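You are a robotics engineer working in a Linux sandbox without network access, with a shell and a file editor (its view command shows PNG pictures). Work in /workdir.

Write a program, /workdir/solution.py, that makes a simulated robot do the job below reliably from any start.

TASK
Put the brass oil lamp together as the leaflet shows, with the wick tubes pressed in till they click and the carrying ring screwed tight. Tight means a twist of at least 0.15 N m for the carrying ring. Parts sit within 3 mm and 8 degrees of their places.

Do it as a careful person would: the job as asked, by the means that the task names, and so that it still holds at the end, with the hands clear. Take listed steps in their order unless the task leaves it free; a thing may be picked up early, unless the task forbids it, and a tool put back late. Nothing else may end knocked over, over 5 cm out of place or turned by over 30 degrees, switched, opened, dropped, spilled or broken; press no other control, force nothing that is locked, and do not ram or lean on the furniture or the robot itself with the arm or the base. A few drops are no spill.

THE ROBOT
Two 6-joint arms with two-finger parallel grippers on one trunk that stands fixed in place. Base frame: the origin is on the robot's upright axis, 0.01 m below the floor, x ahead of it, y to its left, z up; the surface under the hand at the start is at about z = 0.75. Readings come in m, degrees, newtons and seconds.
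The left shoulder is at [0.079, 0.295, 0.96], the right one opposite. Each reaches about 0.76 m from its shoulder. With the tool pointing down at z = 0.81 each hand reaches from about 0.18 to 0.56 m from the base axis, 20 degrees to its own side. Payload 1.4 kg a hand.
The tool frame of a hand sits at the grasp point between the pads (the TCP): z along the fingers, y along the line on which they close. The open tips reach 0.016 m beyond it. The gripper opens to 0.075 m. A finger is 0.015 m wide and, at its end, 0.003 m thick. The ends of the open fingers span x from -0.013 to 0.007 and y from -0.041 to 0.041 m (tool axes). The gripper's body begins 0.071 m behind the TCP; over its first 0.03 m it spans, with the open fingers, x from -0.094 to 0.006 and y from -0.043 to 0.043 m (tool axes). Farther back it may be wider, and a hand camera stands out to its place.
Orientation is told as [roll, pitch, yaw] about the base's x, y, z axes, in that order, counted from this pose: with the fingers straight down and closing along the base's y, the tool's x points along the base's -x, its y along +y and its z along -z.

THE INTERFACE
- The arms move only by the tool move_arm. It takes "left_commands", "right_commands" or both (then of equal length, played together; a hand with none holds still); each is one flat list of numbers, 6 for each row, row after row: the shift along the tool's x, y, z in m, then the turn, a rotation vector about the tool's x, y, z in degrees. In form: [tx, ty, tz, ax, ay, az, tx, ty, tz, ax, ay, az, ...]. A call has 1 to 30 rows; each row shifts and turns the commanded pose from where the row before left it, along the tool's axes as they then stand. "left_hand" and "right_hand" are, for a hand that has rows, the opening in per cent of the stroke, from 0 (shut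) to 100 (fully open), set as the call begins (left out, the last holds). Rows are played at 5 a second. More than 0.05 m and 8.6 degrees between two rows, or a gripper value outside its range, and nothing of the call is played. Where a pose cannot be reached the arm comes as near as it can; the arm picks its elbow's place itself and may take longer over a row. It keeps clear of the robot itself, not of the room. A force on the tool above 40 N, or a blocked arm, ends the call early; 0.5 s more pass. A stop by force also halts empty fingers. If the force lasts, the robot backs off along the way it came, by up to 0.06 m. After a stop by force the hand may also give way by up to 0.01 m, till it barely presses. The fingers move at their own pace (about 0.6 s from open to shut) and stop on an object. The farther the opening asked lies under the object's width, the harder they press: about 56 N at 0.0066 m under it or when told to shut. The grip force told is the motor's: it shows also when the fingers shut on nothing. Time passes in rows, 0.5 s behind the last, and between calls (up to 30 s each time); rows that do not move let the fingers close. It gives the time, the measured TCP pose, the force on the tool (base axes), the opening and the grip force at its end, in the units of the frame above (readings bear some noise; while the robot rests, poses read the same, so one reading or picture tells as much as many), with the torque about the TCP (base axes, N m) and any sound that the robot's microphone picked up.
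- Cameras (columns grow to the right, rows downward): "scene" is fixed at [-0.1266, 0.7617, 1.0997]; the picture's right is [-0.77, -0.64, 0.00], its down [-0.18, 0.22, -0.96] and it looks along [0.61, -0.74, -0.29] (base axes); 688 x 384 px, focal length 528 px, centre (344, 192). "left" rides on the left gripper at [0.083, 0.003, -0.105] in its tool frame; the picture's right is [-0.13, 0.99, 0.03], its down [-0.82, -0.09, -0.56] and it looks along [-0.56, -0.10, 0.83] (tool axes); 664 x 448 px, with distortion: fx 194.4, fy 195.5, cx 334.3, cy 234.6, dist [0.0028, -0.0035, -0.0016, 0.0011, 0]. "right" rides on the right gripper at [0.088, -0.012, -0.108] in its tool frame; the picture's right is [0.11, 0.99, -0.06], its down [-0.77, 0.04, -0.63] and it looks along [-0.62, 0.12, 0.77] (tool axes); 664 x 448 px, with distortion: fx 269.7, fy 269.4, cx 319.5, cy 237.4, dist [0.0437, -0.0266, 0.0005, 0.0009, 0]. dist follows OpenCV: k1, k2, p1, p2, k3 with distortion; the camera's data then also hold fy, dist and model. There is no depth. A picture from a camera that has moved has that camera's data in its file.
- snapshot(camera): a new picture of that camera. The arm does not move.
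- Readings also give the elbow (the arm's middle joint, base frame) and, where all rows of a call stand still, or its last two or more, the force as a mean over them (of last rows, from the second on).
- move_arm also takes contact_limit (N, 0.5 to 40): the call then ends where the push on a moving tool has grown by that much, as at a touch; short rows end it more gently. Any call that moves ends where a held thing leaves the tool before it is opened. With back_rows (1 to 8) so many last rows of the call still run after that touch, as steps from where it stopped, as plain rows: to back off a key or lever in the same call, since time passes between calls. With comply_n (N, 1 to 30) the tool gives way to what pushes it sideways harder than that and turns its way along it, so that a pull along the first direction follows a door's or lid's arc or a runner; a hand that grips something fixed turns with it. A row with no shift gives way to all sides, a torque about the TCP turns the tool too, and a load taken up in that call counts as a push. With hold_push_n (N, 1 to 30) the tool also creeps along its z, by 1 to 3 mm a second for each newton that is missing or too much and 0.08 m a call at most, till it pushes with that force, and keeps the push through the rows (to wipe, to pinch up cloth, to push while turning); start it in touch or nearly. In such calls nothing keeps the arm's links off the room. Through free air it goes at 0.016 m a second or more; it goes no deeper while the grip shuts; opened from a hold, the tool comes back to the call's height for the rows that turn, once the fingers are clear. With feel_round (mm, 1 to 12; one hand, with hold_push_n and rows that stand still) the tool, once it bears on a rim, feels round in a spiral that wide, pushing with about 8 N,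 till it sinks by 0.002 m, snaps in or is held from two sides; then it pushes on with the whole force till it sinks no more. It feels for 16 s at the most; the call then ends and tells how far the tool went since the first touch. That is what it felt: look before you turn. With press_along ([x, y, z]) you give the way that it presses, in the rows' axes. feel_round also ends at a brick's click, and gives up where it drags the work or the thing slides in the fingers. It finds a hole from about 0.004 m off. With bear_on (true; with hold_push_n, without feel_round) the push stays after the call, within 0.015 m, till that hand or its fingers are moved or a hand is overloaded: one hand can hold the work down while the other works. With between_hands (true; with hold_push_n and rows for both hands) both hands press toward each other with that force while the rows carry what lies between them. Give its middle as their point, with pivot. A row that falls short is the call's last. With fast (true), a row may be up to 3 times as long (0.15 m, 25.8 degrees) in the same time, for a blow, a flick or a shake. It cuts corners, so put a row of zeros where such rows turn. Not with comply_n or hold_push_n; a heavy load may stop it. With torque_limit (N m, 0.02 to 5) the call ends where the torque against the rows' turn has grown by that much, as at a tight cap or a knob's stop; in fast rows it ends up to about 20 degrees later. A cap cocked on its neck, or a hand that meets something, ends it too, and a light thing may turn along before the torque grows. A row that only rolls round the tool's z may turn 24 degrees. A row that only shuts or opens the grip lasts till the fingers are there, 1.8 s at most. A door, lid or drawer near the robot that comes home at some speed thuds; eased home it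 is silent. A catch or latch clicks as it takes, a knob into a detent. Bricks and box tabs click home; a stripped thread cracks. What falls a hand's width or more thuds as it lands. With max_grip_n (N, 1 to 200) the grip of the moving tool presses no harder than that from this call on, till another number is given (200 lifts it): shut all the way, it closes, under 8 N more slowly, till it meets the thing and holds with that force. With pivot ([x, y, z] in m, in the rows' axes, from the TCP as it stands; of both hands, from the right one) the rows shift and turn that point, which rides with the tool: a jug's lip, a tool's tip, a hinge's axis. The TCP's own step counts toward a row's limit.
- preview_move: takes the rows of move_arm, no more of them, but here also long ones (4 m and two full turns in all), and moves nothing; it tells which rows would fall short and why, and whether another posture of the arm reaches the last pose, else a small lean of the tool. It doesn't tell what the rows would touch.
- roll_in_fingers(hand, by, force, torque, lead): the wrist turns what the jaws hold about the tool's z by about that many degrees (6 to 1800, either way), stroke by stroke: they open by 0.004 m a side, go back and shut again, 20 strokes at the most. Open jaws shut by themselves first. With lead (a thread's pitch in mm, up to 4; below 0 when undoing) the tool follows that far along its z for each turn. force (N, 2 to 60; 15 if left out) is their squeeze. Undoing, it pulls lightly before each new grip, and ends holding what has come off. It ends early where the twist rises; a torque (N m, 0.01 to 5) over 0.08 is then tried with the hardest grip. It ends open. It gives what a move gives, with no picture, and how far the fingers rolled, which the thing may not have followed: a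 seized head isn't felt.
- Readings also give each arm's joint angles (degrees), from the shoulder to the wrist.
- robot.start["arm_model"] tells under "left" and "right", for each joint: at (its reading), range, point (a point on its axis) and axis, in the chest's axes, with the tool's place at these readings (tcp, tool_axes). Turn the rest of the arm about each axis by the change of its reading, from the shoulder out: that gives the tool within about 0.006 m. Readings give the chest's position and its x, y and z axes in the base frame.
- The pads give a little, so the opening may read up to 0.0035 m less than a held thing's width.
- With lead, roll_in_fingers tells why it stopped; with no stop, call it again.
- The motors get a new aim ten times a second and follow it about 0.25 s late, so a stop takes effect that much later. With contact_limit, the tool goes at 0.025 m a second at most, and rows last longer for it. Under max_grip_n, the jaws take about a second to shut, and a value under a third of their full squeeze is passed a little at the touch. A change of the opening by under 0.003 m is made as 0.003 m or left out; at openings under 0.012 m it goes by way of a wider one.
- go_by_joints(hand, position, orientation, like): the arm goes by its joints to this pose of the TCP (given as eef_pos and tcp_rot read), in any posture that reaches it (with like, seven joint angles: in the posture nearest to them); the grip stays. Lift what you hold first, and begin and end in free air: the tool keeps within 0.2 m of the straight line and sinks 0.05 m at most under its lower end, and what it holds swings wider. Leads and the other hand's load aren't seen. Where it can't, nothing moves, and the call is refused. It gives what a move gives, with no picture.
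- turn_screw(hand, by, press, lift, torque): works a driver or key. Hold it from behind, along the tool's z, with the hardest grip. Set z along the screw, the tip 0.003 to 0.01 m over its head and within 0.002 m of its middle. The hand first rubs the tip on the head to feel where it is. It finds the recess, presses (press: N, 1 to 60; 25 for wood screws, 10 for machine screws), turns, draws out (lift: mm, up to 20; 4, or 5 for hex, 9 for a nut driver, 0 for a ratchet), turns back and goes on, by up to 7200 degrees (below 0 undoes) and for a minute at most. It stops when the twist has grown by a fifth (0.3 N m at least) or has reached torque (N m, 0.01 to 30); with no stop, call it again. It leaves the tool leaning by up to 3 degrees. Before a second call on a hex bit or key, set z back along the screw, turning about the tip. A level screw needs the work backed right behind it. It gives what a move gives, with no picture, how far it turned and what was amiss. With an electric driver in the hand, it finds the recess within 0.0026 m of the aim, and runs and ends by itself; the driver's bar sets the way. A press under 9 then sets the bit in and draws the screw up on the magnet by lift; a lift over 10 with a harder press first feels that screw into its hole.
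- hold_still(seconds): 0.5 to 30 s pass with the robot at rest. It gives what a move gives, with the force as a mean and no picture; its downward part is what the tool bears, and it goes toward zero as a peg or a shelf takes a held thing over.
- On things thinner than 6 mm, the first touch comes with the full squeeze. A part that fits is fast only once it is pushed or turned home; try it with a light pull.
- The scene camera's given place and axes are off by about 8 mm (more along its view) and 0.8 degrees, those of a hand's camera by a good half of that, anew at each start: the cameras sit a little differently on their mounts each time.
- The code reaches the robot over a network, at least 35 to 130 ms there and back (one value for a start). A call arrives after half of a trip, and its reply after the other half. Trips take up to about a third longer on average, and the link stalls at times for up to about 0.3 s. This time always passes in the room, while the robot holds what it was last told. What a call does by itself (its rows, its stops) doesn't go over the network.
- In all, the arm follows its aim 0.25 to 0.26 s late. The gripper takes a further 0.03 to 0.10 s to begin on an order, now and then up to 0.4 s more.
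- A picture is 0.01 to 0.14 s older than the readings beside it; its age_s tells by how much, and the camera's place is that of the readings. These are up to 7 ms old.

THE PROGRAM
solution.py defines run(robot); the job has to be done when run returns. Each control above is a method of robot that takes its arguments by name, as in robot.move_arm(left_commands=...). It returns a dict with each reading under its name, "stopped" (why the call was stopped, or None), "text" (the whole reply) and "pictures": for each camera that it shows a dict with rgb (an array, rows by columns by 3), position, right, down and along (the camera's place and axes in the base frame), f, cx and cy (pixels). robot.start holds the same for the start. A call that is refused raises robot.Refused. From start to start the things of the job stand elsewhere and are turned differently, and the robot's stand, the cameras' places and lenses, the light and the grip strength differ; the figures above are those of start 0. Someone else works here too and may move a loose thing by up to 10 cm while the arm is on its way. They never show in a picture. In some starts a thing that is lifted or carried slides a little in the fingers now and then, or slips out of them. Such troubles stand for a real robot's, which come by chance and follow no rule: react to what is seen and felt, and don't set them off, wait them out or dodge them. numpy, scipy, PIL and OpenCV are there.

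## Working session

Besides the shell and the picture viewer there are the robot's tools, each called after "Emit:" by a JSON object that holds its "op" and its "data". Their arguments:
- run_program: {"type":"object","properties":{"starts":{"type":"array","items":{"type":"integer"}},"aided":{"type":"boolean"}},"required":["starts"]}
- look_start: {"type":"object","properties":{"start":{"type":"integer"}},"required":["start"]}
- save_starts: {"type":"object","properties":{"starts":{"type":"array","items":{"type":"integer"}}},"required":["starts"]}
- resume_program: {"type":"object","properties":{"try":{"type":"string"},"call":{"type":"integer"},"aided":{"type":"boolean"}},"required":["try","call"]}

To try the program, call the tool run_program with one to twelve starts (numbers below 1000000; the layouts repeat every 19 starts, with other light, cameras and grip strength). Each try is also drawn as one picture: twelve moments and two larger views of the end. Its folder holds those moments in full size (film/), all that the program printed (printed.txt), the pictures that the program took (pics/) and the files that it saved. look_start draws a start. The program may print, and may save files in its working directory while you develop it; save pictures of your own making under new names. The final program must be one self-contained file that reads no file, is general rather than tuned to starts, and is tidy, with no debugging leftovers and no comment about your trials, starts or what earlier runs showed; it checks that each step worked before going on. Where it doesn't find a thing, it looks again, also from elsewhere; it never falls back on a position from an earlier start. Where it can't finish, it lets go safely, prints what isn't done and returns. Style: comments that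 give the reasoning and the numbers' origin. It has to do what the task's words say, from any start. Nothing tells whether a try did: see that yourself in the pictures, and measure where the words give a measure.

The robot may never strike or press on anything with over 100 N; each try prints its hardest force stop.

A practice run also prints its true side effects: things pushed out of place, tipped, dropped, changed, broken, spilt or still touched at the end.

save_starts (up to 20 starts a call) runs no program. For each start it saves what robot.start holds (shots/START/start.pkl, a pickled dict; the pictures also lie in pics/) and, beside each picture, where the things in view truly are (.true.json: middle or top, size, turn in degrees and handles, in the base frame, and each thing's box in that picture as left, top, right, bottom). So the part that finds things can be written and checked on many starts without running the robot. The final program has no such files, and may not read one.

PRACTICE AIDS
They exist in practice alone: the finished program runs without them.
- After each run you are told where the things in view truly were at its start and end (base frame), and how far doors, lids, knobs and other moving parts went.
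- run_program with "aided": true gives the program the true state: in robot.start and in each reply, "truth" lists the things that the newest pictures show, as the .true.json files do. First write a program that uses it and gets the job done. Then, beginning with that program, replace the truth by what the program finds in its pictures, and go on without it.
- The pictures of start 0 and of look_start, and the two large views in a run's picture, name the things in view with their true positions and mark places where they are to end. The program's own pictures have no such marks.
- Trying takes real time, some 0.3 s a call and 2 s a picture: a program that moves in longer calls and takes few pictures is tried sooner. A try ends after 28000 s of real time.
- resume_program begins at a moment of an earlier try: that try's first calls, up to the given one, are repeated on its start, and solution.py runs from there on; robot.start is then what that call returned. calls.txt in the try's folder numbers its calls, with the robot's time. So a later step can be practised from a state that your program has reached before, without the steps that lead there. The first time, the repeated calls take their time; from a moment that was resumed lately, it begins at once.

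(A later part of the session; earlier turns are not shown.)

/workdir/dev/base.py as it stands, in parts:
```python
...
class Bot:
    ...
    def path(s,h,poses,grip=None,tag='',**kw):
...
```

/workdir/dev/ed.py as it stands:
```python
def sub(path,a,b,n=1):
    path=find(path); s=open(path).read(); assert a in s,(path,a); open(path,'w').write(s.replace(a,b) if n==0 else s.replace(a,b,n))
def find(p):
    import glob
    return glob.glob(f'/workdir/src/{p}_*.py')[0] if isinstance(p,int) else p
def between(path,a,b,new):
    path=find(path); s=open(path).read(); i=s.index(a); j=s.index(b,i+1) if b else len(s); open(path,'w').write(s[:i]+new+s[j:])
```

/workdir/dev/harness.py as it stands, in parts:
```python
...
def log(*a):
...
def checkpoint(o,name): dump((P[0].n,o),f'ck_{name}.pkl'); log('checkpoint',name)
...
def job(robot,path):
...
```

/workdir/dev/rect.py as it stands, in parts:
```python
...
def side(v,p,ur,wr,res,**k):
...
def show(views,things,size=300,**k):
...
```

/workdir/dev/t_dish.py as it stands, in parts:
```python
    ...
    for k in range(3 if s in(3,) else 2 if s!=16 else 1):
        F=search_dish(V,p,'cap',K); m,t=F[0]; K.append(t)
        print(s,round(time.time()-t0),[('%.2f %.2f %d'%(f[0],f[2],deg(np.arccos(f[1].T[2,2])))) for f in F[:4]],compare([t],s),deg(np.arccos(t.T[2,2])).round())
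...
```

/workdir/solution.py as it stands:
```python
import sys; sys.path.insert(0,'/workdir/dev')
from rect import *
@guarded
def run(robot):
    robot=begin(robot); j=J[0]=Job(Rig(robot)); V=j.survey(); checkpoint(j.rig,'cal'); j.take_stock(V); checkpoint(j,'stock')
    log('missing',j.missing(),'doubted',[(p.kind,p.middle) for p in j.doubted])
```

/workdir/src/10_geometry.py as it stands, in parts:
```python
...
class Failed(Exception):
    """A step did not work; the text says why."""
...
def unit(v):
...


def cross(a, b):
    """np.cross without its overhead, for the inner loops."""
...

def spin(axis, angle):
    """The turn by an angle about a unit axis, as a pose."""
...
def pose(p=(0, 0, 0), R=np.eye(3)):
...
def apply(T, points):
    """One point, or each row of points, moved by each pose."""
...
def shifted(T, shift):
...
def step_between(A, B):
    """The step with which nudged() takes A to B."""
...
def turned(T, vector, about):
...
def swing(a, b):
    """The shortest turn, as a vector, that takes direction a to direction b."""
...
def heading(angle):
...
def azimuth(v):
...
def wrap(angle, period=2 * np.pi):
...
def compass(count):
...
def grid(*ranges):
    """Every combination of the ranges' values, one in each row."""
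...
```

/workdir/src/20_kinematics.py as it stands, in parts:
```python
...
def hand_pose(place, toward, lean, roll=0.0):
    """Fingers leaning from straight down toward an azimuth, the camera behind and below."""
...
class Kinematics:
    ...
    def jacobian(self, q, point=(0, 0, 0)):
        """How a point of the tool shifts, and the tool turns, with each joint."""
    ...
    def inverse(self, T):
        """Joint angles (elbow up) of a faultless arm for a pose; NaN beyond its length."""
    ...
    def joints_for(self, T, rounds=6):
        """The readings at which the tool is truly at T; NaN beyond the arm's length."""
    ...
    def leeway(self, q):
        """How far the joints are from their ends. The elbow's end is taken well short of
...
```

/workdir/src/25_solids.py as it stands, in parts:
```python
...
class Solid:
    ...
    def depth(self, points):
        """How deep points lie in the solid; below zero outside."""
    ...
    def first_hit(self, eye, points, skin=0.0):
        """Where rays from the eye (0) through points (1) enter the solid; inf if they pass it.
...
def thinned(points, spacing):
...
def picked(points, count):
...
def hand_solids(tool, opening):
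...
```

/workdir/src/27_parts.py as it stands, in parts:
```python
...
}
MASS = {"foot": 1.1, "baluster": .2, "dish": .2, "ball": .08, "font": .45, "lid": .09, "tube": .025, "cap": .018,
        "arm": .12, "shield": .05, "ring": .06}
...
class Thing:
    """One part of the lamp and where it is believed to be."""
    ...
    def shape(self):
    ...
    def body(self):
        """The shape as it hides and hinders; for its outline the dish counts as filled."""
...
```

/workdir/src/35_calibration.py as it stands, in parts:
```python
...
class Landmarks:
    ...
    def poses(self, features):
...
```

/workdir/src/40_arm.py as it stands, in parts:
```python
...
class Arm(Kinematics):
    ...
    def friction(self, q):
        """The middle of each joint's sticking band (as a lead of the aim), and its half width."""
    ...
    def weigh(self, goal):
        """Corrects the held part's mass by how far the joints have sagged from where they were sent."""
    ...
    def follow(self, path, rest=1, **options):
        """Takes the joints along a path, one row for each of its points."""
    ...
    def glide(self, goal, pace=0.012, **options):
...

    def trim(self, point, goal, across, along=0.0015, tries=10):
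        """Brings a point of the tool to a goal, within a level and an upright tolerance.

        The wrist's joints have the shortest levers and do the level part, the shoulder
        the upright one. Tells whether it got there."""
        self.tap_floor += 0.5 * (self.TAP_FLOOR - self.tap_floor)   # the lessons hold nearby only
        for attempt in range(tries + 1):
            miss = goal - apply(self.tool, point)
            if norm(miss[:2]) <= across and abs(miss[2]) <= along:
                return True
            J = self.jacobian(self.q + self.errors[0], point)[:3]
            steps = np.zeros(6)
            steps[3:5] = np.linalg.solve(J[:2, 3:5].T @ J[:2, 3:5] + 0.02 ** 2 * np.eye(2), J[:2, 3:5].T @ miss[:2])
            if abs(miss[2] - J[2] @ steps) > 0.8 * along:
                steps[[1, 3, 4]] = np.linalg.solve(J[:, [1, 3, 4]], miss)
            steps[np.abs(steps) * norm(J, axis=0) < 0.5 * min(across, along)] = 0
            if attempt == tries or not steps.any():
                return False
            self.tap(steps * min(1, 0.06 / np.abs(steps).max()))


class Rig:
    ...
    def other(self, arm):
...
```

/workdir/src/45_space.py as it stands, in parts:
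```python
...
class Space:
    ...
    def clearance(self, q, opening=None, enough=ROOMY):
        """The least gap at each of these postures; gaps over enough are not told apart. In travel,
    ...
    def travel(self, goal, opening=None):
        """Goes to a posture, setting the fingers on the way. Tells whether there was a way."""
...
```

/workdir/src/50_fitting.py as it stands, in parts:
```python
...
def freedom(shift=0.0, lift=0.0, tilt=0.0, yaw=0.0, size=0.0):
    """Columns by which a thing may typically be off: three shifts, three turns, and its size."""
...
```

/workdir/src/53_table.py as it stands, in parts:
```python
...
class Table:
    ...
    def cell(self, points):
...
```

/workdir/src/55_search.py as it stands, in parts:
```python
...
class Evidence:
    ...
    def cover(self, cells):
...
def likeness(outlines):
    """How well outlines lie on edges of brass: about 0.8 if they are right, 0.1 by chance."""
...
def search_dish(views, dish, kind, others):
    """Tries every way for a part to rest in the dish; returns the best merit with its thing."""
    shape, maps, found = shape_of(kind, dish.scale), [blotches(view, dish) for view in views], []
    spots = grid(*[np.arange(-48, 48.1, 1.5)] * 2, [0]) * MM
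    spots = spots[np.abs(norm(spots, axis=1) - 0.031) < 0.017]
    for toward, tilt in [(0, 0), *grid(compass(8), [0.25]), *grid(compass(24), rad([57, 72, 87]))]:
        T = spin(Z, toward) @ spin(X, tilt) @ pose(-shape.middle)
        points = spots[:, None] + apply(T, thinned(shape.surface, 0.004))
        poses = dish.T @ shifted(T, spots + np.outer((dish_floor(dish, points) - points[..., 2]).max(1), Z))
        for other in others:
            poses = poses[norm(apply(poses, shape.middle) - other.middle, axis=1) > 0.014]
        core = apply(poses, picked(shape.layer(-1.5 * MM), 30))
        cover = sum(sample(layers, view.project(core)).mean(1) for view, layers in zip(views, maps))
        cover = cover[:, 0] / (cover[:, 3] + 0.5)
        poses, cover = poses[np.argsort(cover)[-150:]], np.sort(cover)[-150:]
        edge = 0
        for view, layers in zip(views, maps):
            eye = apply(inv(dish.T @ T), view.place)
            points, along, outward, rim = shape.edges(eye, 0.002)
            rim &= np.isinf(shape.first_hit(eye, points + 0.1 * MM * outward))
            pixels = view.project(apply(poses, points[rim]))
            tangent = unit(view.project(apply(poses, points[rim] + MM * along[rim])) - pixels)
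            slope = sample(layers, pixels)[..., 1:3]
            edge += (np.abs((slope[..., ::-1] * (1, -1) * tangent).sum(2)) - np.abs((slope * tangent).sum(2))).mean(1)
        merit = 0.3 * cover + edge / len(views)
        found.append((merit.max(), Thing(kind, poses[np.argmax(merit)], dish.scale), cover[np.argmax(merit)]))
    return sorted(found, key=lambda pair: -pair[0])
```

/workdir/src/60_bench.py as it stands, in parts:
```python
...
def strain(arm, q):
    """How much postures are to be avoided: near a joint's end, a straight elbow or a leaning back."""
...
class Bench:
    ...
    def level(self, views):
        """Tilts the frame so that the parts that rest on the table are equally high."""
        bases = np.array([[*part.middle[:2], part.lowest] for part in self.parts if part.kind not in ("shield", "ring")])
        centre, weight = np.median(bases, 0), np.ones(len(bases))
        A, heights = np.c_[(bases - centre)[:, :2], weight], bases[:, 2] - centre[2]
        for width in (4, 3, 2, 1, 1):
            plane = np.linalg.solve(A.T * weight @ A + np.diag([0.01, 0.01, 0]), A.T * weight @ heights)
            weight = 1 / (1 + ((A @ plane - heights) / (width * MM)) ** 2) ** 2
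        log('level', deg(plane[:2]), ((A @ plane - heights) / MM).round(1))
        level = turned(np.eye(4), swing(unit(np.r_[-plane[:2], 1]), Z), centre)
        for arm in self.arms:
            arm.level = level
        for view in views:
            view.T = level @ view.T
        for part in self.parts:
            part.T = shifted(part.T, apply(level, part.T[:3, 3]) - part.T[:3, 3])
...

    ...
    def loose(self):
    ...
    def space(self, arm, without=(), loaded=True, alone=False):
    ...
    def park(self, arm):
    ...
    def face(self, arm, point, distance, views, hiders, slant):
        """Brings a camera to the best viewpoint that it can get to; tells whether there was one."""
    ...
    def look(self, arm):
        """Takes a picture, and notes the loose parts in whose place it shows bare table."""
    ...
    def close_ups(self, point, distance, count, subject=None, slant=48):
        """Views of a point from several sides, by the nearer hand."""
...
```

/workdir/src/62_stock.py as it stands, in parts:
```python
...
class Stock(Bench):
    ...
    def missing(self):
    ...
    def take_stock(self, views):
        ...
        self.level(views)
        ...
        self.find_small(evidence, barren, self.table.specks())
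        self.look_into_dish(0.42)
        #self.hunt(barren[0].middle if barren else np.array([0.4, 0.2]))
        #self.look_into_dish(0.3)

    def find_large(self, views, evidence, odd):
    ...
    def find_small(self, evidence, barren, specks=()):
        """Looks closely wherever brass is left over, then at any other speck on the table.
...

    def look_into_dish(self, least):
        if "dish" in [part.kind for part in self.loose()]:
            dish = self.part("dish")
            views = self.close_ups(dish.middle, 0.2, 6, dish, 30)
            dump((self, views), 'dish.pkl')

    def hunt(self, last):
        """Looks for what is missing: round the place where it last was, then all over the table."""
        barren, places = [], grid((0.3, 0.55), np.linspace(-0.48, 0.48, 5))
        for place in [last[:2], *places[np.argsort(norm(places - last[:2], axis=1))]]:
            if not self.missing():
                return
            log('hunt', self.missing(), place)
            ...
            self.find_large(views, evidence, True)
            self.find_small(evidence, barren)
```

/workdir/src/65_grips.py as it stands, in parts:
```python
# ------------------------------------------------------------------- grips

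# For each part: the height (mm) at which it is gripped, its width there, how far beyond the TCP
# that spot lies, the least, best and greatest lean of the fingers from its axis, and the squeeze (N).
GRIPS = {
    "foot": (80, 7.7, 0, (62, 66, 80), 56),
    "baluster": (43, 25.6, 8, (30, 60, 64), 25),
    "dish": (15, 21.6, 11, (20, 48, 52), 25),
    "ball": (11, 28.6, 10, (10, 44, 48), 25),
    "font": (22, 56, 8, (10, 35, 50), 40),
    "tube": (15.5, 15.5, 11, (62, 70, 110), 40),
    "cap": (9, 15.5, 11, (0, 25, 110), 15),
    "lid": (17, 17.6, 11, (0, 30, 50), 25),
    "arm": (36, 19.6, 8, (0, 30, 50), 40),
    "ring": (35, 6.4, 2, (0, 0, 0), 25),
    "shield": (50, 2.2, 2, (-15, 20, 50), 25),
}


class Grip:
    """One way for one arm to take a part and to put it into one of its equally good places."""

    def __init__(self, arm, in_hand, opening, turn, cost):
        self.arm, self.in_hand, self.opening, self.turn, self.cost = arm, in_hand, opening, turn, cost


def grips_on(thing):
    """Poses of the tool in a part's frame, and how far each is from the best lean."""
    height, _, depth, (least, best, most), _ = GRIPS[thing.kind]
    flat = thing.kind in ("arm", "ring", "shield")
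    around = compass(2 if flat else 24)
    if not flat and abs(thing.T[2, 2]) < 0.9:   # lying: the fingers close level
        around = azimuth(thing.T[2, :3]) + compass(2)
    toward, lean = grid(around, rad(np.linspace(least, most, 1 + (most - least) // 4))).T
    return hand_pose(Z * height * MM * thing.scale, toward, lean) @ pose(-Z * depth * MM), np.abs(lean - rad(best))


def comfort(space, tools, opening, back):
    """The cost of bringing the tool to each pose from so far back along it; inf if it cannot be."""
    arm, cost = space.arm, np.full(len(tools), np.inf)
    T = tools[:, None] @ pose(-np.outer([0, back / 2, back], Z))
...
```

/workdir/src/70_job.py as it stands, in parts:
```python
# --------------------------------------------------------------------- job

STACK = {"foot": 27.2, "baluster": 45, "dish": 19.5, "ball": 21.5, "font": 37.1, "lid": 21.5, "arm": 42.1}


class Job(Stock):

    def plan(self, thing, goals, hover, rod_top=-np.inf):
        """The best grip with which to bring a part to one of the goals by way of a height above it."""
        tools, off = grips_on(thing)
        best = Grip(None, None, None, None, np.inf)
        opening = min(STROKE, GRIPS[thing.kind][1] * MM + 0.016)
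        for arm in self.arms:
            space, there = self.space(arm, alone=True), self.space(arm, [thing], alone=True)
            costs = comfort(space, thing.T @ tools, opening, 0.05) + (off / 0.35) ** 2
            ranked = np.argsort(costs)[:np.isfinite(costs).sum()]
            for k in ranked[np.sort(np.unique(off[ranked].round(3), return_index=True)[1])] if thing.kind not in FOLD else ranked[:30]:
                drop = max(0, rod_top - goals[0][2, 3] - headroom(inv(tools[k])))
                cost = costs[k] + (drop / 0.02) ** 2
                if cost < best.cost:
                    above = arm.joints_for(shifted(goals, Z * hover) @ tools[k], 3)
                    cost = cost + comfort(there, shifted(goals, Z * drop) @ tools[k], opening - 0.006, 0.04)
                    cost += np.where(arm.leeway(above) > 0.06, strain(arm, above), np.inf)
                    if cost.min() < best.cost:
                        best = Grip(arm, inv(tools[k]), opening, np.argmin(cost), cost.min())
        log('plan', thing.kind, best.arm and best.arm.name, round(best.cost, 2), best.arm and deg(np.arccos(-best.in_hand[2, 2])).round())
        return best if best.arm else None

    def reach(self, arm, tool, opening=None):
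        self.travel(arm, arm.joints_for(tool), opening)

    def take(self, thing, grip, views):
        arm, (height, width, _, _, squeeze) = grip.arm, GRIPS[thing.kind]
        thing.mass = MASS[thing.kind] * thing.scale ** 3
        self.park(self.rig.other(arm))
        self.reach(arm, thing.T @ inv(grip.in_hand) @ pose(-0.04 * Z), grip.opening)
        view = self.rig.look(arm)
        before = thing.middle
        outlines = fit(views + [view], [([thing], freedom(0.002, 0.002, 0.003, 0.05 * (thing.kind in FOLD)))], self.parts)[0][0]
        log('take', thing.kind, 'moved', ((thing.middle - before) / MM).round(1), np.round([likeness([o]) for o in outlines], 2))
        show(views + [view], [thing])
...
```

View /workdir/tmp/s.png

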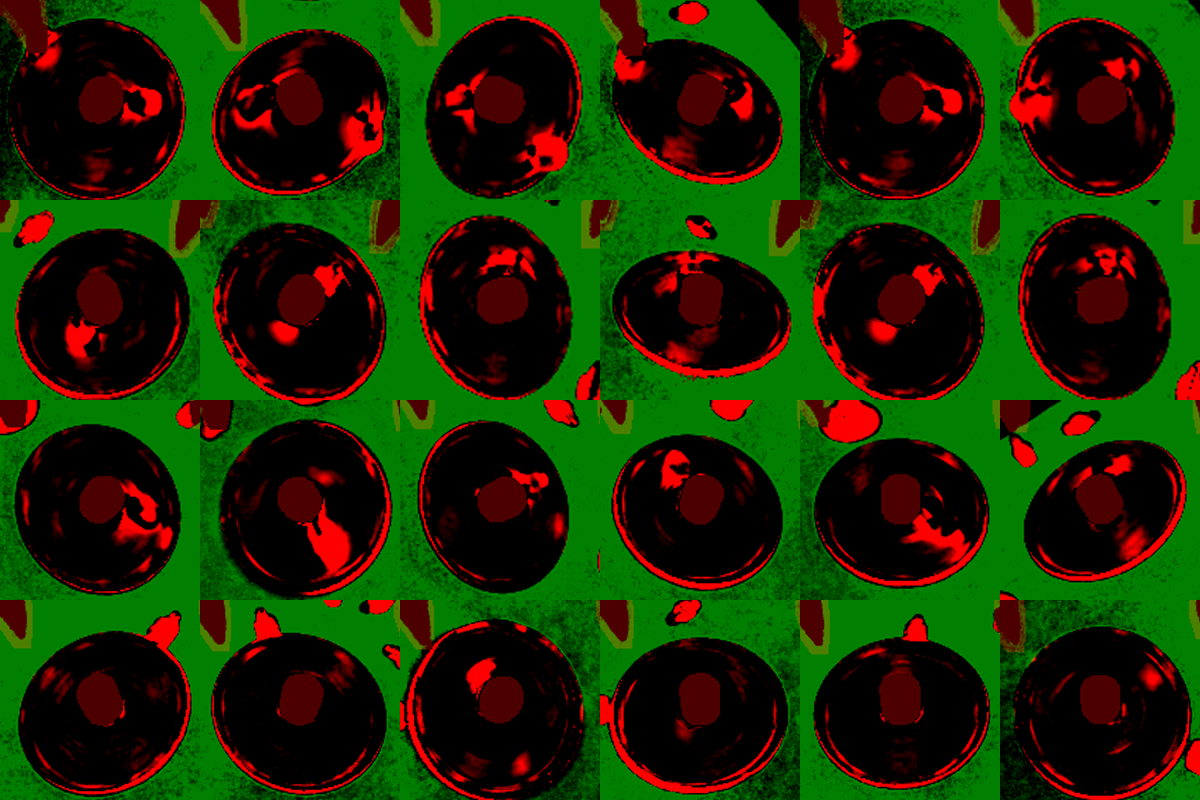

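```bash
cd /workdir/dev && sed -i 's/m,t=F\[0\]/m,t=F[0][:2]/' t_dish.py && python t_dish.py 3 10 18 16
```

```text
3 6 ['0.44 0.74 0', '0.42 0.40 57', '0.42 0.58 87', '0.41 0.78 14'] cap 0.00 0.0
3 11 ['0.42 0.40 57', '0.38 0.50 14', '0.38 0.44 87', '0.38 0.41 57'] cap/ 0.00 57.0
3 17 ['0.38 0.44 87', '0.36 0.43 87', '0.34 0.43 72', '0.31 0.46 86'] cap/ 0.00 d17 87.0
10 6 ['0.45 0.74 14', '0.42 0.67 57', '0.41 0.73 0', '0.41 0.71 14'] cap 0.00 15.0
10 11 ['0.30 0.18 86', '0.30 0.59 14', '0.29 0.48 86', '0.29 0.26 87'] cap/ 0.00 ? 87.0
18 6 ['0.39 0.45 87', '0.37 0.43 72', '0.36 0.47 57', '0.35 0.49 86'] cap/ 0.00 87.0
18 11 ['0.30 0.42 87', '0.28 0.23 86', '0.28 0.30 57', '0.26 0.40 87'] cap/ 0.00 d16 87.0
16 6 ['0.28 0.39 87', '0.27 0.42 86', '0.27 0.43 72', '0.26 0.37 87'] cap/ 0.00 ? 87.0
```

```bash
cd /workdir/dev && grep -E "closed|lifted|mass|trimmed|entered|lowered|measure" ../runs/022_start14/log.txt | cut -c1-170 | head -34; cat ../runs/020_start14/solution.py | tail -22
```

```text
123 208s   closed 0.0281 [  0.2   0.7   0.4 -10.5 -10.7  -4.4]
124 210s lifted [-0.6  0.  -1.2  1.   7.   0.6] [-0.05  0.03 -0.21  0.52 -0.12  0.21]
124 210s mass 0.2315897326775475
126 214s mass 0.21443465045276913
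131 220s measure [ 0.4 -0.4 -0.4  6.1 -5.9 -0. ] lamp [-0.4 -0.  -0.8  0.   0.   0. ] [0.72 0.6 ] [ 0.4  0.5  0.3 10.2  7.1  0.   0. ]
134 222s measure [-1.1 -1.2 -0.1  2.8  0.8 -0. ] lamp [0.3 0.1 1.1 0.  0.  0. ] [0.74 0.59] [0.4 0.5 0.3 8.8 6.4 0.  0. ]
139 230s trimmed True [-0.2 -0.3  4.1 -1.8 -4.3 -0.3]
140 232s entered [-0.4  0.1 -6.4 15.9 11.9  1.8] [-1.2  0.9 -1.9]
141 234s lowered 0.1342 [-1.7 -1.3  1.   0.5 -1.5 -5.3] [0. 0. 0.] 0.0281
142 236s lowered 0.1006 [-1.9 -1.4  0.7  0.4 -1.5 -4.3] [ 0.4 -0.4  0.5] 0.0281
143 238s lowered 0.0671 [-2.2 -1.3  0.4  1.6  0.2 -5.1] [-0.8  0.   0.1] 0.0281
144 240s lowered 0.0335 [-2.1 -1.5 -1.   4.2  2.2 -5.5] [ 0.  -0.3 -0.7] 0.0279
145 242s lowered 0.0 [-1.8 -1.5  0.6  2.8  1.6 -4.7] [-0.3  0.  -0.1] 0.0279
147 242s measure [ 1.1  1.2  0.2 -8.9 -7.6  0. ] lamp [-0.8 -0.1 -1.5  0.   0.   0. ] [0.63 0.  ] [ 0.6  0.6  0.5 19.7 19.2  0.   0. ]
170 287s   closed 0.0195 [  1.7   2.9   9.5   2.7 -20.2  -8.8]
171 289s lifted [-0.3 -1.8 -1.  -3.7  2.3 -1.1] [-0.03 -0.45  0.79 -0.13  0.08 -0.09]
171 289s mass 0.1886742517516195
173 293s mass 0.22293933145271852
178 299s measure [-2.7 -1.2 -2.1  4.7 13.3 -0. ] lamp [ 0.7 -0.1 -0.3  0.   0.   0. ] [0.45 0.51] [0.4 0.4 0.2 1.8 1.7 0.  0. ]
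181 301s measure [-0.   0.2  0.4  0.8 -0.7  0. ] lamp [-0.1 -0.1 -0.3  0.   0.   0. ] [0.45 0.6 ] [0.4 0.4 0.2 1.7 1.6 0.  0. ]
184 306s trimmed True [ 0.2 -0.1  3.2 -7.7 -1.9 -4.7]
185 308s entered [ 1.4  0.9 -0.5 -9.2  0.4 -4.3] [-3.7 -1.6  1.4]
187 308s measure [  0.9  -1.4   0.7 -12.9  12.8  -0. ] lamp [-0.1  0.5 -0.1  0.   0.   0. ] [0.48 0.63] [0.4 0.4 0.2 1.7 1.6 0.  0. ]
190 310s measure [-0.7 -0.1 -1.1 -1.6  4.3  0. ] lamp [ 0.2 -0.4 -0.1  0.   0.   0. ] [0.49 0.62] [0.4 0.4 0.2 1.7 1.6 0.  0. ]
196 318s trimmed True [-0.2 -0.5  2.  -2.7  9.2 -6.2]
197 319s entered [ -0.4  -0.2  -6.7 -14.8  23.9  -6.2] [-0.1 -0.9 -0.6]
198 322s lowered 0.0922 [-0.2 -0.1  0.4 -3.8 -1.1  1.7] [ 0.3 -0.4 -0.1] 0.0195
199 323s lowered 0.0615 [ 0.2 -0.6  0.9 -1.4 -4.2 -1.1] [ 1.2  0.1 -1. ] 0.0195
200 325s lowered 0.0307 [ 0.7 -1.6  1.5 -2.6 -4.9 -4.1] [ 0.7  0.3 -0.7] 0.0195
201 327s lowered 0.0 [ 0.3 -0.8  1.7 -3.9 -2.1 -0. ] [-0.4  0.1  0.4] 0.0195
203 327s measure [ -0.4   0.3   0.3  17.5 -20.4   0. ] lamp [ 0.2 -1.   0.4  0.   0.   0. ] [0.57 0.56] [0.4 0.3 0.4 2.7 2.  0.  0. ]
220 359s   closed 0.026 [-0.1 -0.2  0.9 -1.8 -7.6 -1.1]
221 361s lifted [-0.6 -0.2 -0.1  0.1 -0.5 -0.1] [ 0.16 -0.13  0.17 -0.1   0.07  0.06]
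221 361s mass 0.07767426684237104
import sys; sys.path.insert(0,'/workdir/dev')
from rect import *
@guarded
def run(robot):
    j=job(robot,'013_start14/ck_stock.pkl'); L,R=j.arms
    foot=j.part('foot')
    V=j.close_ups(R,foot,3); before=foot.T.copy()
    o=fit(V,[([foot],freedom(.002,.002,.005,0,.02))],j.parts)[0][0]
    log('foot',foot.scale,step_between(before,foot.T)/MM,[round(likeness([x]),2) for x in o],foot.T[:3,2:].T)
    goals=pose((.40,-.03,foot.T[2,3]))@spin(Z,compass(24))
    g=j.plan(foot,goals,.03); j.take(foot,g,V); a=g.arm
    sheet([overlay(v,[foot],350) for v in j.shown],4,'foot.png')
    T=shifted(a.tool,Z*.02); a.glide(T,.005); log('lifted',step_between(T,a.tool)/MM,deg(a.q-a.joints_for(T)),a.force)
    T=shifted(goals[g.turn]@inv(foot.in_hand),Z*.02); a.glide(T); log('moved',step_between(T,a.tool)/MM,deg(a.q-a.joints_for(T)),a.force)
    T=shifted(T,-Z*.021); a.glide(T,.005); log('down',step_between(T,a.tool)/MM,a.force)
    j.release(a,.05)
    V=j.close_ups(R,foot,3); before=foot.T.copy()
    o=fit(V,[([foot],freedom(.002,.002,.02,0,.01))],j.parts)[0][0]
    log('foot',foot.scale,step_between(before,foot.T)/MM,[round(likeness([x]),2) for x in o],foot.T[:3,2:].T)
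    checkpoint(j,'foot')
```

```bash
cd /workdir/dev && python - <<'EOF'
from ed import *
sub(55,'''        found.append((merit.max(), Thing(kind, poses[np.argmax(merit)], dish.scale), cover[np.argmax(merit)]))
    return sorted(found, key=lambda pair: -pair[0])''','''        found.append((merit.max(), Thing(kind, poses[np.argmax(merit)], dish.scale)))
    return max(found, key=lambda pair: pair[0])''')
sub(55,'axis=1) > 0.014]','axis=1) > 0.021]')
between(62,'    def look_into_dish','    def hunt','''    def look_into_dish(self, least):
        if "cap" in self.missing() and "dish" not in self.missing():
            dish = self.part("dish")
            views = self.close_ups(dish.middle, 0.21, 6, dish, 30)
            fit(views, [([dish], freedom(0.003, 0.002, 0.005))], self.parts)
            while "cap" in self.missing():
                merit, cap = search_dish(views, dish, "cap", [part for part in self.parts if part.kind in SMALL])
                cap.score = merit
                if not self.add(cap if merit > least else None):
                    return

''')
sub(62,'''        self.look_into_dish(0.42)
        #self.hunt(barren[0].middle if barren else np.array([0.4, 0.2]))
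        #self.look_into_dish(0.3)
''','''        self.level([])
        self.look_into_dish(0.35)
        self.hunt(barren[0].middle if barren else np.array([0.4, 0.2]))
''')
sub(62,'''            self.find_small(evidence, barren)
''','''            self.find_small(evidence, barren)
        self.look_into_dish(0.3)
''')
sub(60,'arm.level = level','arm.level = level @ arm.level')
sub(27,'"baluster": .2,','"baluster": .23,'); sub(27,'"dish": .2, "ball": .08, "font": .45','"dish": .22, "ball": .09, "font": .36')
sub(40,'    def trim(','''    def push(self, point, force):
        """Presses with a force (N) at a point of the tool that already bears on something, and eases
        off. Each joint is led by just what its spring needs, so the push has no sideways part."""
        torque = self.jacobian(self.q + self.errors[0], point)[:3].T @ force
        middle, lag = self.friction(self.q)
        lead = torque / self.STIFFNESS + lag * np.tanh(torque / 2)
        self.play(self.q + middle + np.outer(np.r_[np.linspace(0.1, 1, 8), 1, 1, 1, np.linspace(0.8, 0, 5)], lead))

    def trim(''')
open('../src/65_grips.py','w').write('''# ------------------------------------------------------------------- grips

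ROUND, FLAT, ENDS = np.array([(1, 1, 0), (0, 1, 0), (0, 0, 1)])   # the axes of a part along which fingers can close

# A place to hold a part by: its middle and width (mm), the kind of faces, how far beyond the TCP it
# is to lie (mm), the best lean of the fingers from the part's axis, the squeeze (N), and a cost.
Hold = namedtuple("Hold", "spot width faces depth lean squeeze cost", defaults=[0])
HOLDS = {
    "foot": [Hold((0, 0, 85), 7.7, ROUND, 0, 66, 56)],
    "baluster": [Hold((0, 0, 43), 27, ROUND, 8, 60, 30), Hold((0, 0, 43), 26, ROUND, 13, 60, 30, 3),
                 Hold((0, 0, 19), 34, ROUND, 10, 60, 30, 2)],
    "dish": [Hold((0, 0, 15), 20.8, ROUND, 11, 48, 30), Hold((0, 0, 17), 20.8, ROUND, 13, 48, 30, 3)],
    "ball": [Hold((0, 0, 11), 27.8, ROUND, 10, 44, 25), Hold((0, 0, 14), 27.8, ROUND, 14, 44, 25, 3)],
    "font": [Hold((0, 0, 22), 56, ROUND, 8, 35, 40)],
    "tube": [Hold((0, 0, 15.5), 15.5, ROUND, 12, 76, 30), Hold((0, 0, 16), 32, ENDS, 12, 90, 15, 6)],
    "cap": [Hold((0, 0, 9), 15, ROUND, 12, 25, 15), Hold((0, 0, 11), 15, ROUND, 14, 25, 15, 3)],
    "lid": [Hold((0, 0, 17), 17.6, ROUND, 11, 30, 25), Hold((0, 0, 19), 17.6, ROUND, 13, 30, 25, 3)],
    "arm": [Hold((0, 0, 35), 19.6, ROUND, 9, 30, 40), Hold((0, 0, 40), 19.6, ROUND, 14, 20, 40, 2.5),
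            Hold((ARM_END, 0, 10), 14, FLAT, 11, 45, 56, 8), Hold((-ARM_END, 0, 10), 14, FLAT, 11, 45, 56, 8)],
    "ring": [Hold((0, 0, 35), 6.4, FLAT, 2, 0, 25)],
    "shield": [Hold((0, 0, 50), 2.2, FLAT, 2, 20, 25)],
}

# Where a part is to go: its possible poses with their costs, and how far above them it is when it
# begins to go in. mouth is the height on the part of what goes in first, rod that of the rod's top.
Site = namedtuple("Site", "goals costs rise mouth rod", defaults=[0.0, 0.0])
# One way to do it: the tool's pose in the part's frame, and the number of the goal.
Grip = namedtuple("Grip", "arm hold tool goal cost")


def opening_for(hold):
    return min(STROKE, (hold.width + 16) * MM)


def grips_on(thing, hold):
    """Poses of the tool in a part's frame, and what speaks against each."""
    along = azimuth(thing.T[:3, 0 if abs(thing.T[2, 2]) > 0.9 else 2])
    toward, lean, roll = grid(along + compass(24), rad(np.arange(-32, 81, 4)), rad([0, -30, 30, -90, 90])).T
    tools = inv(thing.T) @ hand_pose(thing.at(*hold.spot), toward, lean, roll) @ pose(-Z * hold.depth * MM)
    askew = np.arccos(np.clip(norm(tools[:, :3, 1] * hold.faces, axis=1), 0, 1))
    lean = np.arctan2(-tools[:, 2, 0], -tools[:, 2, 2])
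    costs = hold.cost + askew / 0.08 + np.minimum(3, ((lean - rad(hold.lean)) / 0.35) ** 2)
    return tools[askew < 0.55], costs[askew < 0.55]


def squeezed(thing, hold, tool):
    """A part's pose in the hand, once the fingers have centred it and turned its faces to theirs."""
    T = inv(tool)
    spot = apply(T, np.multiply(hold.spot, MM * thing.scale))
    return shifted(turned(T, swing(T[:3, :3] @ unit(tool[:3, 1] * hold.faces), Y), spot), -spot[1] * Y)


def comfort(space, tools, costs, opening, approach, count):
    """Adds to costs that of bringing the tool to each pose from the like one in approach; inf where
    it cannot be. Only so many of the most promising are looked at."""
    arm, total = space.arm, np.full(len(tools), np.inf)
    T = np.stack([tools, (3 * tools + approach) / 4, approach], 1)
    q = arm.inverse(T) - arm.errors[0]
    rough = np.where(arm.leeway(q).min(1) > -0.15, costs + strain(arm, q).max(1), np.inf)
    order = np.argsort(rough)[:min(count, np.isfinite(rough).sum())]
    for some in np.array_split(order, len(order) // 40 + 1):
        q = arm.joints_for(T[some], 3)
        within = arm.leeway(q).min(1) > 0.03
        some, q = some[within], q[within]
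        gaps = space.clearance(q, opening, 0.008)
        tight = ((0.008 - gaps) / 0.006).mean(1) + np.where(gaps.min(1) < 0.5 * MM, np.inf, 0)
        total[some] = costs[some] + tight + strain(arm, q).max(1) + 0.5 * np.cos(q[:, 0, 4]) ** 2
    return total


def headroom(in_hand):
    """How far the rod can come through a held part before it nears the palm."""
    return PALM.first_hit(in_hand[:3, 3], apply(in_hand, [Z]), 0.007)[0]


def placing(space, site, hold, in_hand):
    """The cost of bringing a held part to each goal of a site."""
    drop = max(0, site.rod - headroom(in_hand))
    tools = site.goals @ inv(in_hand)
    costs = site.costs + (drop / 0.02) ** 2 + np.zeros(len(tools))
    return comfort(space, shifted(tools, Z * drop), costs, opening_for(hold) - 0.005,
                   shifted(tools, Z * (site.rise + 0.022)), 80)


def best_grip(thing, site, here, there):
    """The cheapest grip for one arm, given its room at the part's place and at the site; or None."""
    best = Grip(None, None, None, None, np.inf)
    for hold in HOLDS[thing.kind]:
        if hold.cost < best.cost and (hold.cost < 5 or site.rise == 0):   # makeshift holds are for the table only
            tools, costs = grips_on(thing, hold)
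            costs = comfort(here, thing.T @ tools, costs, opening_for(hold), thing.T @ tools @ pose(-0.04 * Z), 400)
            tried = set()
            for k in itertools.takewhile(lambda k: costs[k] < best.cost and len(tried) < 80, np.argsort(costs)):
                in_hand = squeezed(thing, hold, tools[k])
                way = tuple(np.round(in_hand[:3, [0, 2] if thing.kind in FOLD else 2].ravel() * 16))
                if way not in tried:
                    tried.add(way)
                    total = costs[k] + placing(there, site, hold, in_hand)
                    if total.min() < best.cost:
                        best = Grip(here.arm, hold, tools[k], np.argmin(total), total.min())
    return best if best.arm else None
''')
open('../src/70_handling.py','w').write('''# ---------------------------------------------------------------- handling

class Handling(Stock):
    """Takes parts up and sets them down."""

    def plan(self, thing, site):
        grips = []
        for arm in self.arms:
            if norm(thing.middle[:2] - arm.root[:2]) < 0.74 + thing.shape.radius:
                here, there = self.space(arm, alone=True), self.space(arm, [thing], alone=True)
                here.floor = min(thing.lowest, self.table.z + 0.003)
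                grips.append(best_grip(thing, site, here, there))
        grip = min(filter(None, grips), key=lambda grip: grip.cost, default=None)
        log('plan', thing.kind, thing.middle.round(3), grip and (grip.arm.name, round(float(grip.cost), 2), grip.hold.spot, round(deg(np.arctan2(-grip.tool[2, 0], -grip.tool[2, 2]))), site.goals[grip.goal][:3, 3].round(3)))
        return grip

    def reach(self, arm, tool, opening=None):
        self.travel(arm, arm.joints_for(tool), opening)

    def in_dish(self, thing):
        return thing.kind == "cap" and thing.lowest > self.table.z + 0.001 and any(
            part.kind == "dish" and norm((part.middle - thing.middle)[:2]) < 0.05 for part in self.parts)

    def refit(self, thing, views):
        """Corrects a loose part's pose. If the last view does not bear it out, it is sought anew."""
        if self.in_dish(thing):
            return
        before, lying = thing.middle, abs(thing.T[2, 2]) < 0.9
        play = freedom(0.003, 0.002, 0.05 if lying else 0.005, 0.08 * (lying or thing.kind in FOLD))
        outlines = fit(views, [([thing], play)], self.parts)[0][0]
        log('refit', thing.kind, ((thing.middle - before) / MM).round(1), np.round([likeness([o]) for o in outlines], 2))
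        show(views, [thing])
        if likeness(outlines) < 0.25 or len(outlines[-1].support) > 15 and likeness(outlines[-1:]) < 0.15:
            self.parts.remove(thing)
            self.hunt(before)
            raise Failed(f"the {thing.kind} is no longer where it was")

    def examine(self, thing):
        views = self.close_ups(thing.middle, 0.155 + 1.3 * min(thing.shape.radius, 0.07), 2, thing)
        self.refit(thing, views)
        return views

    def arrive(self, arm, tool, depth):
        """Brings the open fingers round something, to within about a millimetre."""
        for _ in range(3):
            arm.glide(tool)
            arm.trim(Z * depth, apply(tool, Z * depth), MM, 1.2 * MM, 4)
            miss = apply(arm.tool, Z * depth) - apply(tool, Z * depth)
            log('  arrived', (miss / MM).round(1))
            if norm(miss) < 2.2 * MM:
                return
            arm.glide(tool @ pose(-0.025 * Z))
        raise Failed("the fingers do not get to their place")

    def take(self, thing, grip, views):
        arm, hold = grip.arm, grip.hold
        self.park(self.rig.other(arm))
        self.reach(arm, thing.T @ grip.tool @ pose(-0.04 * Z), opening_for(hold))
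        self.refit(thing, views + [self.look(arm)])
        self.arrive(arm, thing.T @ grip.tool, hold.depth * MM)
        arm.follow([arm.q], 3, opening=0, max_grip_n=hold.squeeze)
        log('  closed', arm.opening, (step_between(thing.T @ grip.tool, arm.tool) / MM).round(1))
        if abs(arm.opening / MM - hold.width * thing.scale) > 4:
            raise Failed(f"the fingers missed the {thing.kind}")
        thing.in_hand, arm.held = squeezed(thing, hold, inv(thing.T) @ arm.tool), thing
        self.lift(arm, 0.04)

    def lift(self, arm, height):
        """Goes up; at the end of its reach the arm has to draw in as well."""
        inward = -heading(azimuth(arm.tool[:3, 3] - arm.root))
        goals = [shifted(arm.tool, height * (Z + share * inward)) for share in (0, 0.3, 0.8)]
        goal = next((goal for goal in goals if arm.line(goal) is not None), goals[0])
        arm.glide(goal)
        if arm.held:
            arm.weigh(goal)

    def release(self, arm, back=0.04):
        arm.held = None
        arm.follow([arm.q], 1, opening=arm.opening + 0.011)
        arm.glide(arm.tool @ pose(-back * Z), rest=0)

    def room(self, without):
        """For each cell of the table, how far it is from anything that stands there, or from the edge."""
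        free = (self.table.heights == 0) & (self.table.margin > 0)
        for part in self.parts:
            if part not in without:
                free[self.table.cell(part.surface)] = False
        return ndimage.distance_transform_edt(free) * self.table.CELL

    def handy(self, thing, site=None):
        """Poses on free table from which an arm can well take a part on to its site: at a middling
        distance, and turned to the arm as it will be there, or lying with its top away from it."""
        tilt = np.arccos(thing.T[2, 2])
        rest = min(rad(RESTS.get(thing.kind, [0])), key=lambda rest: abs(rest - tilt))
        T = pose(R=rot(unit(swing(Z, thing.T[:3, 2])) * (rest - tilt)) @ thing.T[:3, :3]) @ pose(-thing.shape.middle)
        height = self.table.z - apply(T, thing.shape.corners)[:, 2].min()
        spots = grid(np.arange(0.25, 0.6, 0.025), np.arange(-0.55, 0.56, 0.025), [height], compass(24))
        goals = pose(spots[:, :3]) @ spin(Z, spots[:, 3]) @ T
        outline = apply(goals, picked(thinned(thing.shape.surface, 0.012), 40))
        room = np.minimum(self.room([thing])[self.table.cell(outline)],
                          norm(outline[..., :2] - self.spot, axis=2) - 0.09).min(1)
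        goals, spots, room = goals[room > 0.015], spots[room > 0.015, :3], room[room > 0.015]
        costs = []
        for arm in self.arms:
            line, askew = (spots - arm.root)[:, :2], 0
            if rest % np.pi:
                askew = wrap(azimuth(goals[:, :3, 2]) - azimuth(line))
            elif site and thing.kind in FOLD:
                goal = site.goals[np.argmin(site.costs)]
                wanted = azimuth(goal[:3, 0]) - azimuth(goal[:3, 3] - arm.root)
                askew = wrap(azimuth(goals[:, :3, 0]) - azimuth(line) - wanted, 2 * np.pi / FOLD[thing.kind])
            costs.append(((norm(line, axis=1) - (0.33 if rest % np.pi else 0.42)) / 0.07) ** 2 + (askew / 0.8) ** 2)
        crowded = (np.maximum(0, 0.05 - room) / 0.02) ** 2 + (np.maximum(0, 0.33 - spots[:, 0]) / 0.05) ** 2
        return Site(goals, np.min(costs, 0) + crowded + 3 * (norm(spots - thing.middle, axis=1) < 0.05), 0)

    def set_down(self, arm, goal):
        thing = arm.held
        above = shifted(goal, 0.02 * Z) @ inv(thing.in_hand)
        self.reach(arm, above)
        arm.weigh(above)
        arm.glide(shifted(above, -0.0215 * Z), 0.006)
        thing.T = shifted(goal, (thing.middle - apply(goal, thing.shape.middle)) * (1, 1, 0))
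        self.release(arm)

    def move(self, thing, site, views):
        """Puts a part elsewhere on the table."""
        grip = self.plan(thing, site)
        if not grip:
            raise Failed(f"there is no way to get hold of the {thing.kind}")
        self.take(thing, grip, views)
        self.set_down(grip.arm, site.goals[grip.goal])

    def fetch(self, kind, site):
        """Takes up a part of this kind with a grip that suits the site, if need be after laying it better."""
        things = [part for part in self.loose() if part.kind == kind]
        grips = [self.plan(thing, site) for thing in things] if len(things) > 1 else [None]
        thing = things[np.argmin([grip.cost if grip else np.inf for grip in grips])]
        for bearable in (7, 12, np.inf, np.inf):
            views = self.examine(thing)
            grip = self.plan(thing, site)
            if grip and grip.cost < bearable:
                self.take(thing, grip, views)
                return grip
            self.move(thing, self.handy(thing, site), views)
        raise Failed(f"there is no way to bring the {kind} to its place")
''')
import os; os.remove('../src/70_job.py')
open('../src/75_job.py','w').write('''# --------------------------------------------------------------------- job

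STACK = {"foot": 27.2, "baluster": 45, "dish": 19.5, "ball": 21.5, "font": 37.1, "lid": 21.5, "arm": 17.8}
# How deep (mm) a tube's plug goes into its spout, a cap over the wick, and a shield's tang into the arm.
PLUG, COLLAR_TOP, WICK, TANG, HUB_BOTTOM = 9.5, 19.4, 12.8, 13, 24.3


class Job(Handling):

    def mounted(self, *kinds):
        return [part for part in self.lamp if part.kind in kinds]

    def site(self, kind):
        """Where the next part of this kind goes on the lamp as it now stands."""
        mm = MM * self.scale
        if kind == "tube":
            seats, rise = self.part("font").T @ spin(Z, compass(4)) @ pose((SPOUT * mm, 0, (SPOUT_TOP - PLUG) * mm)), PLUG
        elif kind == "cap":
            seats, rise = np.array([tube.T for tube in self.mounted("tube")]) @ pose(Z * COLLAR_TOP * mm), WICK
        elif kind == "shield":
            seats = self.part("arm").T @ spin(Z, compass(2)) @ pose((ARM_END * mm, 0, (ARM_END_TOP - TANG) * mm))
            seats, rise = seats @ spin(Z, np.pi / 2), TANG
        else:
            return self.on_rod(kind)
        seats = np.array([T for T in seats if all(norm((T - part.T)[:3, 3]) > 0.02 for part in self.mounted(kind))])
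        goals = (seats[:, None] @ spin(Z, compass(FOLD.get(kind, 24)))).reshape(-1, 4, 4)
        # Far seats come first, while nothing stands in the near ones.
        return Site(goals, (goals[:, 0, 3].max() - goals[:, 0, 3]) / 0.04, rise * mm)

    def on_rod(self, kind):
        mm, foot = MM * self.scale, self.part("foot")
        seat, mouth = sum(STACK.get(part.kind, 0) for part in self.lamp), HUB_BOTTOM * (kind == "arm")
        across = azimuth(foot.T[:3, 3] - self.main.root) + np.pi / 2
        turns, costs = compass(24), 0
        if kind == "font":
            turns = across + np.pi / 4 + compass(4)
        elif kind == "arm":
            turns = azimuth(self.part("font").T[:3, 0]) + np.pi / 4
            turns = across + wrap(turns - across, np.pi / 2) + compass(2)
        goals = foot.T @ pose(Z * (seat - mouth) * mm) @ spin(Z, turns - azimuth(foot.T[:3, 0]))
        return Site(goals, costs, (ROD_TOP - seat) * mm, mouth * mm, (ROD_TOP - seat + mouth) * mm)

    def watch(self, arm, point):
        """Brings the other hand's camera to look at a point from the side."""
        hiders = [(part.body, part.T) for part in self.lamp + [arm.held] if part.body.depth(apply(inv(part.T), point)) < -3 * MM]
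        hiders += hand_solids(arm.tool, arm.opening) + [(CAMERA, arm.tool)]
        if not self.face(self.rig.other(arm), point, 0.19, [self.look(arm)], hiders, 100):
            raise Failed("no place to watch from")

    def lamp_freedom(self, focus):
        """The lamp may seem shifted a little, and what is on the rod may have turned about it."""
        play = freedom(0.0015, 0.001)
        play[:6, 5] = 0.02 * np.r_[np.cross(Z, focus - self.lamp[0].T[:3, 3]), Z]
        return play

    def measure(self, arm, start, focus):
        """Fits the held part and the lamp in both hands' pictures."""
        thing = arm.held
        views = [self.look(a) for a in (arm, self.rig.other(arm))]
        before = thing.T, self.lamp[0].T
        turn = start / max(0.025, thing.shape.radius)
        found = fit(views, [([thing], freedom(start, start, turn, turn * (thing.kind in FOLD))),
                            (self.lamp, self.lamp_freedom(focus))], self.parts, max(0.002, 1.5 * start), focus)
        thing.in_hand = inv(arm.tool) @ thing.T
        log('measure', (step_between(before[0], thing.T) / MM).round(1), 'lamp', (step_between(before[1], self.lamp[0].T) / MM).round(1)[[0, 1, 2, 5]],
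            np.round([likeness([o]) for o in found[0][0]], 2), (np.sqrt(np.diag(found[0][1]))[:3] / MM).round(1))
        show([o.view for o in found[0][0]], [thing] + self.lamp, centre=focus, half=.033)

    def insert(self, grip):
        arm, thing = grip.arm, grip.arm.held
        _, _, rise, mouth, rod = self.site(thing.kind)

        def at(height):
            return self.site(thing.kind).goals[grip.goal] @ pose(Z * height)

        above = at(rise + 0.02) @ inv(thing.in_hand)
        self.reach(arm, above)
        arm.weigh(above)
        log('mass', thing.mass)
        entry = apply(at(rise), Z * mouth)
        self.watch(arm, entry + 0.008 * Z)
        self.measure(arm, 0.002, entry + 0.01 * Z)
        for attempt in range(5):
            arm.glide(at(rise + 0.004) @ inv(thing.in_hand), 0.005)
            self.measure(arm, 0.001, entry)
            # The last bit is left to the shoulder alone, so that no other joint slips.
            point = apply(thing.in_hand, Z * mouth)
            way = arm.jacobian(arm.q, point)[:3, 1]
            ok = arm.trim(point, apply(at(rise), Z * mouth) + 0.003 * way / way[2], 0.4 * MM, tries=6)
            log('trimmed', ok, (step_between(at(rise), thing.T) / MM).round(1))
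            arm.follow(arm.q + np.outer(np.linspace(0, 0.012, 6)[1:] / -way[2], np.eye(6)[1]))
            log('entered', (step_between(at(rise), thing.T) / MM).round(1), arm.force)
            self.measure(arm, 0.001, entry)
            if thing.T[2, 3] < at(rise)[2, 3] - 0.003:
                break
            log('missed', (step_between(at(rise), thing.T) / MM).round(1), arm.force)
        else:
            raise Failed("no entry")
        drop = max(0, rod - headroom(thing.in_hand))
        for height in np.linspace(rise - 0.009, drop, 2 + int(rise / 0.04))[1:]:
            arm.glide(at(height) @ inv(thing.in_hand), 0.008)
            log('lowered', round(height, 4), (step_between(at(height), thing.T) / MM).round(1), arm.force, arm.opening)
            if thing.T[2, 3] > at(height)[2, 3] + 0.015:
                raise Failed("jammed")
        return at(0)

    def press(self, tube, seat):
        """Presses a tube home from above, the fingertips on its collar to both sides of the stem."""
        tips = np.array([0.0015, 0, 0.0165])
        toward, lean = grid(compass(24), rad(np.arange(0, 31, 5))).T
        tools = hand_pose(tube.at(0, 0, COLLAR_TOP), toward, lean) @ pose(-tips)
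        costs = []
        for arm in self.arms:
            # The soft wrist should bear as little of the push as can be.
            levers = arm.jacobian(np.nan_to_num(arm.inverse(tools)), tips)[:, 2, 3:]
            costs.append(comfort(self.space(arm, [tube], alone=True), tools, (norm(levers, axis=1) / 0.03) ** 2,
                                 0.02, shifted(tools, 0.03 * Z), 40))
        k, n = np.unravel_index(np.argmin(costs), np.shape(costs))
        arm, tool = self.arms[k], tools[n]
        log('press', arm.name, np.min(costs), deg(lean[n]), deg(arm.joints_for(tool)).round())
        self.park(self.rig.other(arm))
        self.reach(arm, shifted(tool, 0.03 * Z), 0.02)
        self.arrive(arm, shifted(tool, 0.003 * Z), tips[2])
        arm.follow([arm.q], 3, opening=0.0075, max_grip_n=10)
        log('  opening', arm.opening)
        arm.glide(shifted(tool, -0.002 * Z), 0.003)
        log('  bearing', (step_between(tool, arm.tool) / MM).round(1), arm.force)
        show([self.look(arm)], [tube] + self.lamp, centre=tube.middle, half=.033)
        self.rig.heard = ""
        for force in (12, 20, 28):
            arm.push(tips, -force * Z)
            log('  pushed', force, (step_between(tool, arm.tool) / MM).round(1), arm.force, arm.opening)
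            show([self.look(arm)], [tube] + self.lamp, centre=tube.middle, half=.033)
            if "click" in self.rig.heard:
                break
        self.release(arm, 0.03)
''')
EOF
cat > ../solution.py <<'EOF'
import sys; sys.path.insert(0,'/workdir/dev')
from rect import *
@guarded
def run(robot):
    j=job(robot,'022_start14/ck_font.pkl'); L,R=j.arms
    j.doubted=[]; j.scale=j.part('foot').scale; j.main=R; j.spot=j.part('foot').T[:2,3]
    j.parts=[p for p in j.parts if p.kind not in('cap','tube')]
    for p in j.parts: p.mass=MASS[p.kind]*j.scale**3
    j.table.__dict__.pop('points')
    j.hunt(np.array([.36,.2])); checkpoint(j,'hunt')
    g=j.fetch('tube',j.site('tube')); t=g.arm.held; checkpoint(j,'took')
    seat=j.insert(g); j.release(g.arm); j.lamp.append(t); j.seat=seat; checkpoint(j,'in')
    j.press(t,seat); checkpoint(j,'pressed')
EOF
sed -i 's/| cut -c1/| grep -vE "guesses|densest" | cut -c1/' ../lg
```

```text
(no output)
```

Emit:
{"op": "resume_program", "data": {"try": "022_start14", "call": 291}}

```text
start 14: the program crashed; ended at 459 s after 0 calls; force stops 0; side effects: none; picture: runs/026_start14/film.png
truly, at the start (base frame, m): lamp foot middle [0.466, 0.017, 0.84], turned -89.0 degrees; brass baluster middle [0.597, 0.005, 0.76], turned -157.0 degrees; drip dish middle [0.487, 0.241, 0.748], turned -67.0 degrees; ribbed ball middle [0.437, 0.335, 0.749], turned -149.0 degrees; four-spout oil font middle [0.427, -0.194, 0.756], turned 113.0 degrees; font lid middle [0.317, -0.083, 0.749], turned -123.0 degrees; snuffer cap middle [0.33, 0.478, 0.751], turned -128.0 degrees; snuffer cap middle [0.496, 0.152, 0.751], turned -135.0 degrees; snuffer cap middle [0.522, 0.303, 0.745], turned -9.0 degrees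; snuffer cap middle [0.431, 0.165, 0.751], turned 158.0 degrees; shade arm middle [0.709, -0.063, 0.759], turned -145.0 degrees; brass shield middle [0.497, -0.319, 0.78], turned -173.0 degrees; brass shield middle [0.556, -0.313, 0.78], turned -77.0 degrees; wick tube middle [0.502, 0.346, 0.746], turned 131.0 degrees; wick tube middle [0.205, 0.234, 0.746], turned 176.0 degrees; wick tube middle [0.354, 0.08, 0.746], turned 175.0 degrees
truly, at the end (base frame, m): lamp foot middle [0.407, -0.022, 0.84], turned -88.0 degrees; brass baluster middle [0.407, -0.022, 0.788], turned -170.0 degrees; drip dish middle [0.407, -0.022, 0.82], turned -64.0 degrees; ribbed ball middle [0.407, -0.022, 0.841], turned -155.0 degrees; four-spout oil font middle [0.407, -0.022, 0.87], turned 138.0 degrees; font lid middle [0.317, -0.083, 0.749], turned -123.0 degrees; snuffer cap middle [0.33, 0.478, 0.751], turned -128.0 degrees; snuffer cap middle [0.496, 0.152, 0.751], turned -135.0 degrees; snuffer cap middle [0.522, 0.303, 0.745], turned -9.0 degrees; snuffer cap middle [0.431, 0.165, 0.751], turned 158.0 degrees; shade arm middle [0.709, -0.063, 0.759], turned -145.0 degrees; wick tube middle [0.502, 0.346, 0.746], turned 131.0 degrees; wick tube middle [0.205, 0.234, 0.746], turned 176.0 degrees; wick tube middle [0.354, 0.08, 0.746], turned 175.0 degrees; wick tube middle [0.285, 0.096, 0.746], turned 110.0 degrees; shade holder block middle [0.502, -0.319, 0.753], turned 7.0 degrees
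Traceback (most recent call last):
  File "solution.py", line 2, in <module>
    from rect import *
  File "/workdir/dev/rect.py", line 1, in <module>
    from harness import *; from sheet import sheet
    ^^^^^^^^^^^^^^^^^^^^^
  File "/workdir/dev/harness.py", line 1, in <module>
    import mod; from sol import *; import sys, sol, pickle, time, traceback, os
    ^^^^^^^^^^
  File "/workdir/dev/mod.py", line 5, in <module>
    for f in sorted(glob.glob('/workdir/src/*.py')): exec(compile(open(f).read(),f,'exec'),m.__dict__)
                                                     ~~~~^^^^^^^^^^^^^^^^^^^^^^^^^^^^^^^^^^^^^^^^^^^^^
  File "/workdir/src/65_grips.py", line 7, in <module>
    Hold = namedtuple("Hold", "spot width faces depth lean squeeze cost", defaults=[0])
           ^^^^^^^^^^
NameError: name 'namedtuple' is not defined
```

```bash
cd /workdir && ./lg 400 200
```

```text
== /workdir/runs/026_start14tail: cannot open '/workdir/runs/026_start14/log.txt' for reading: No such file or directory
```

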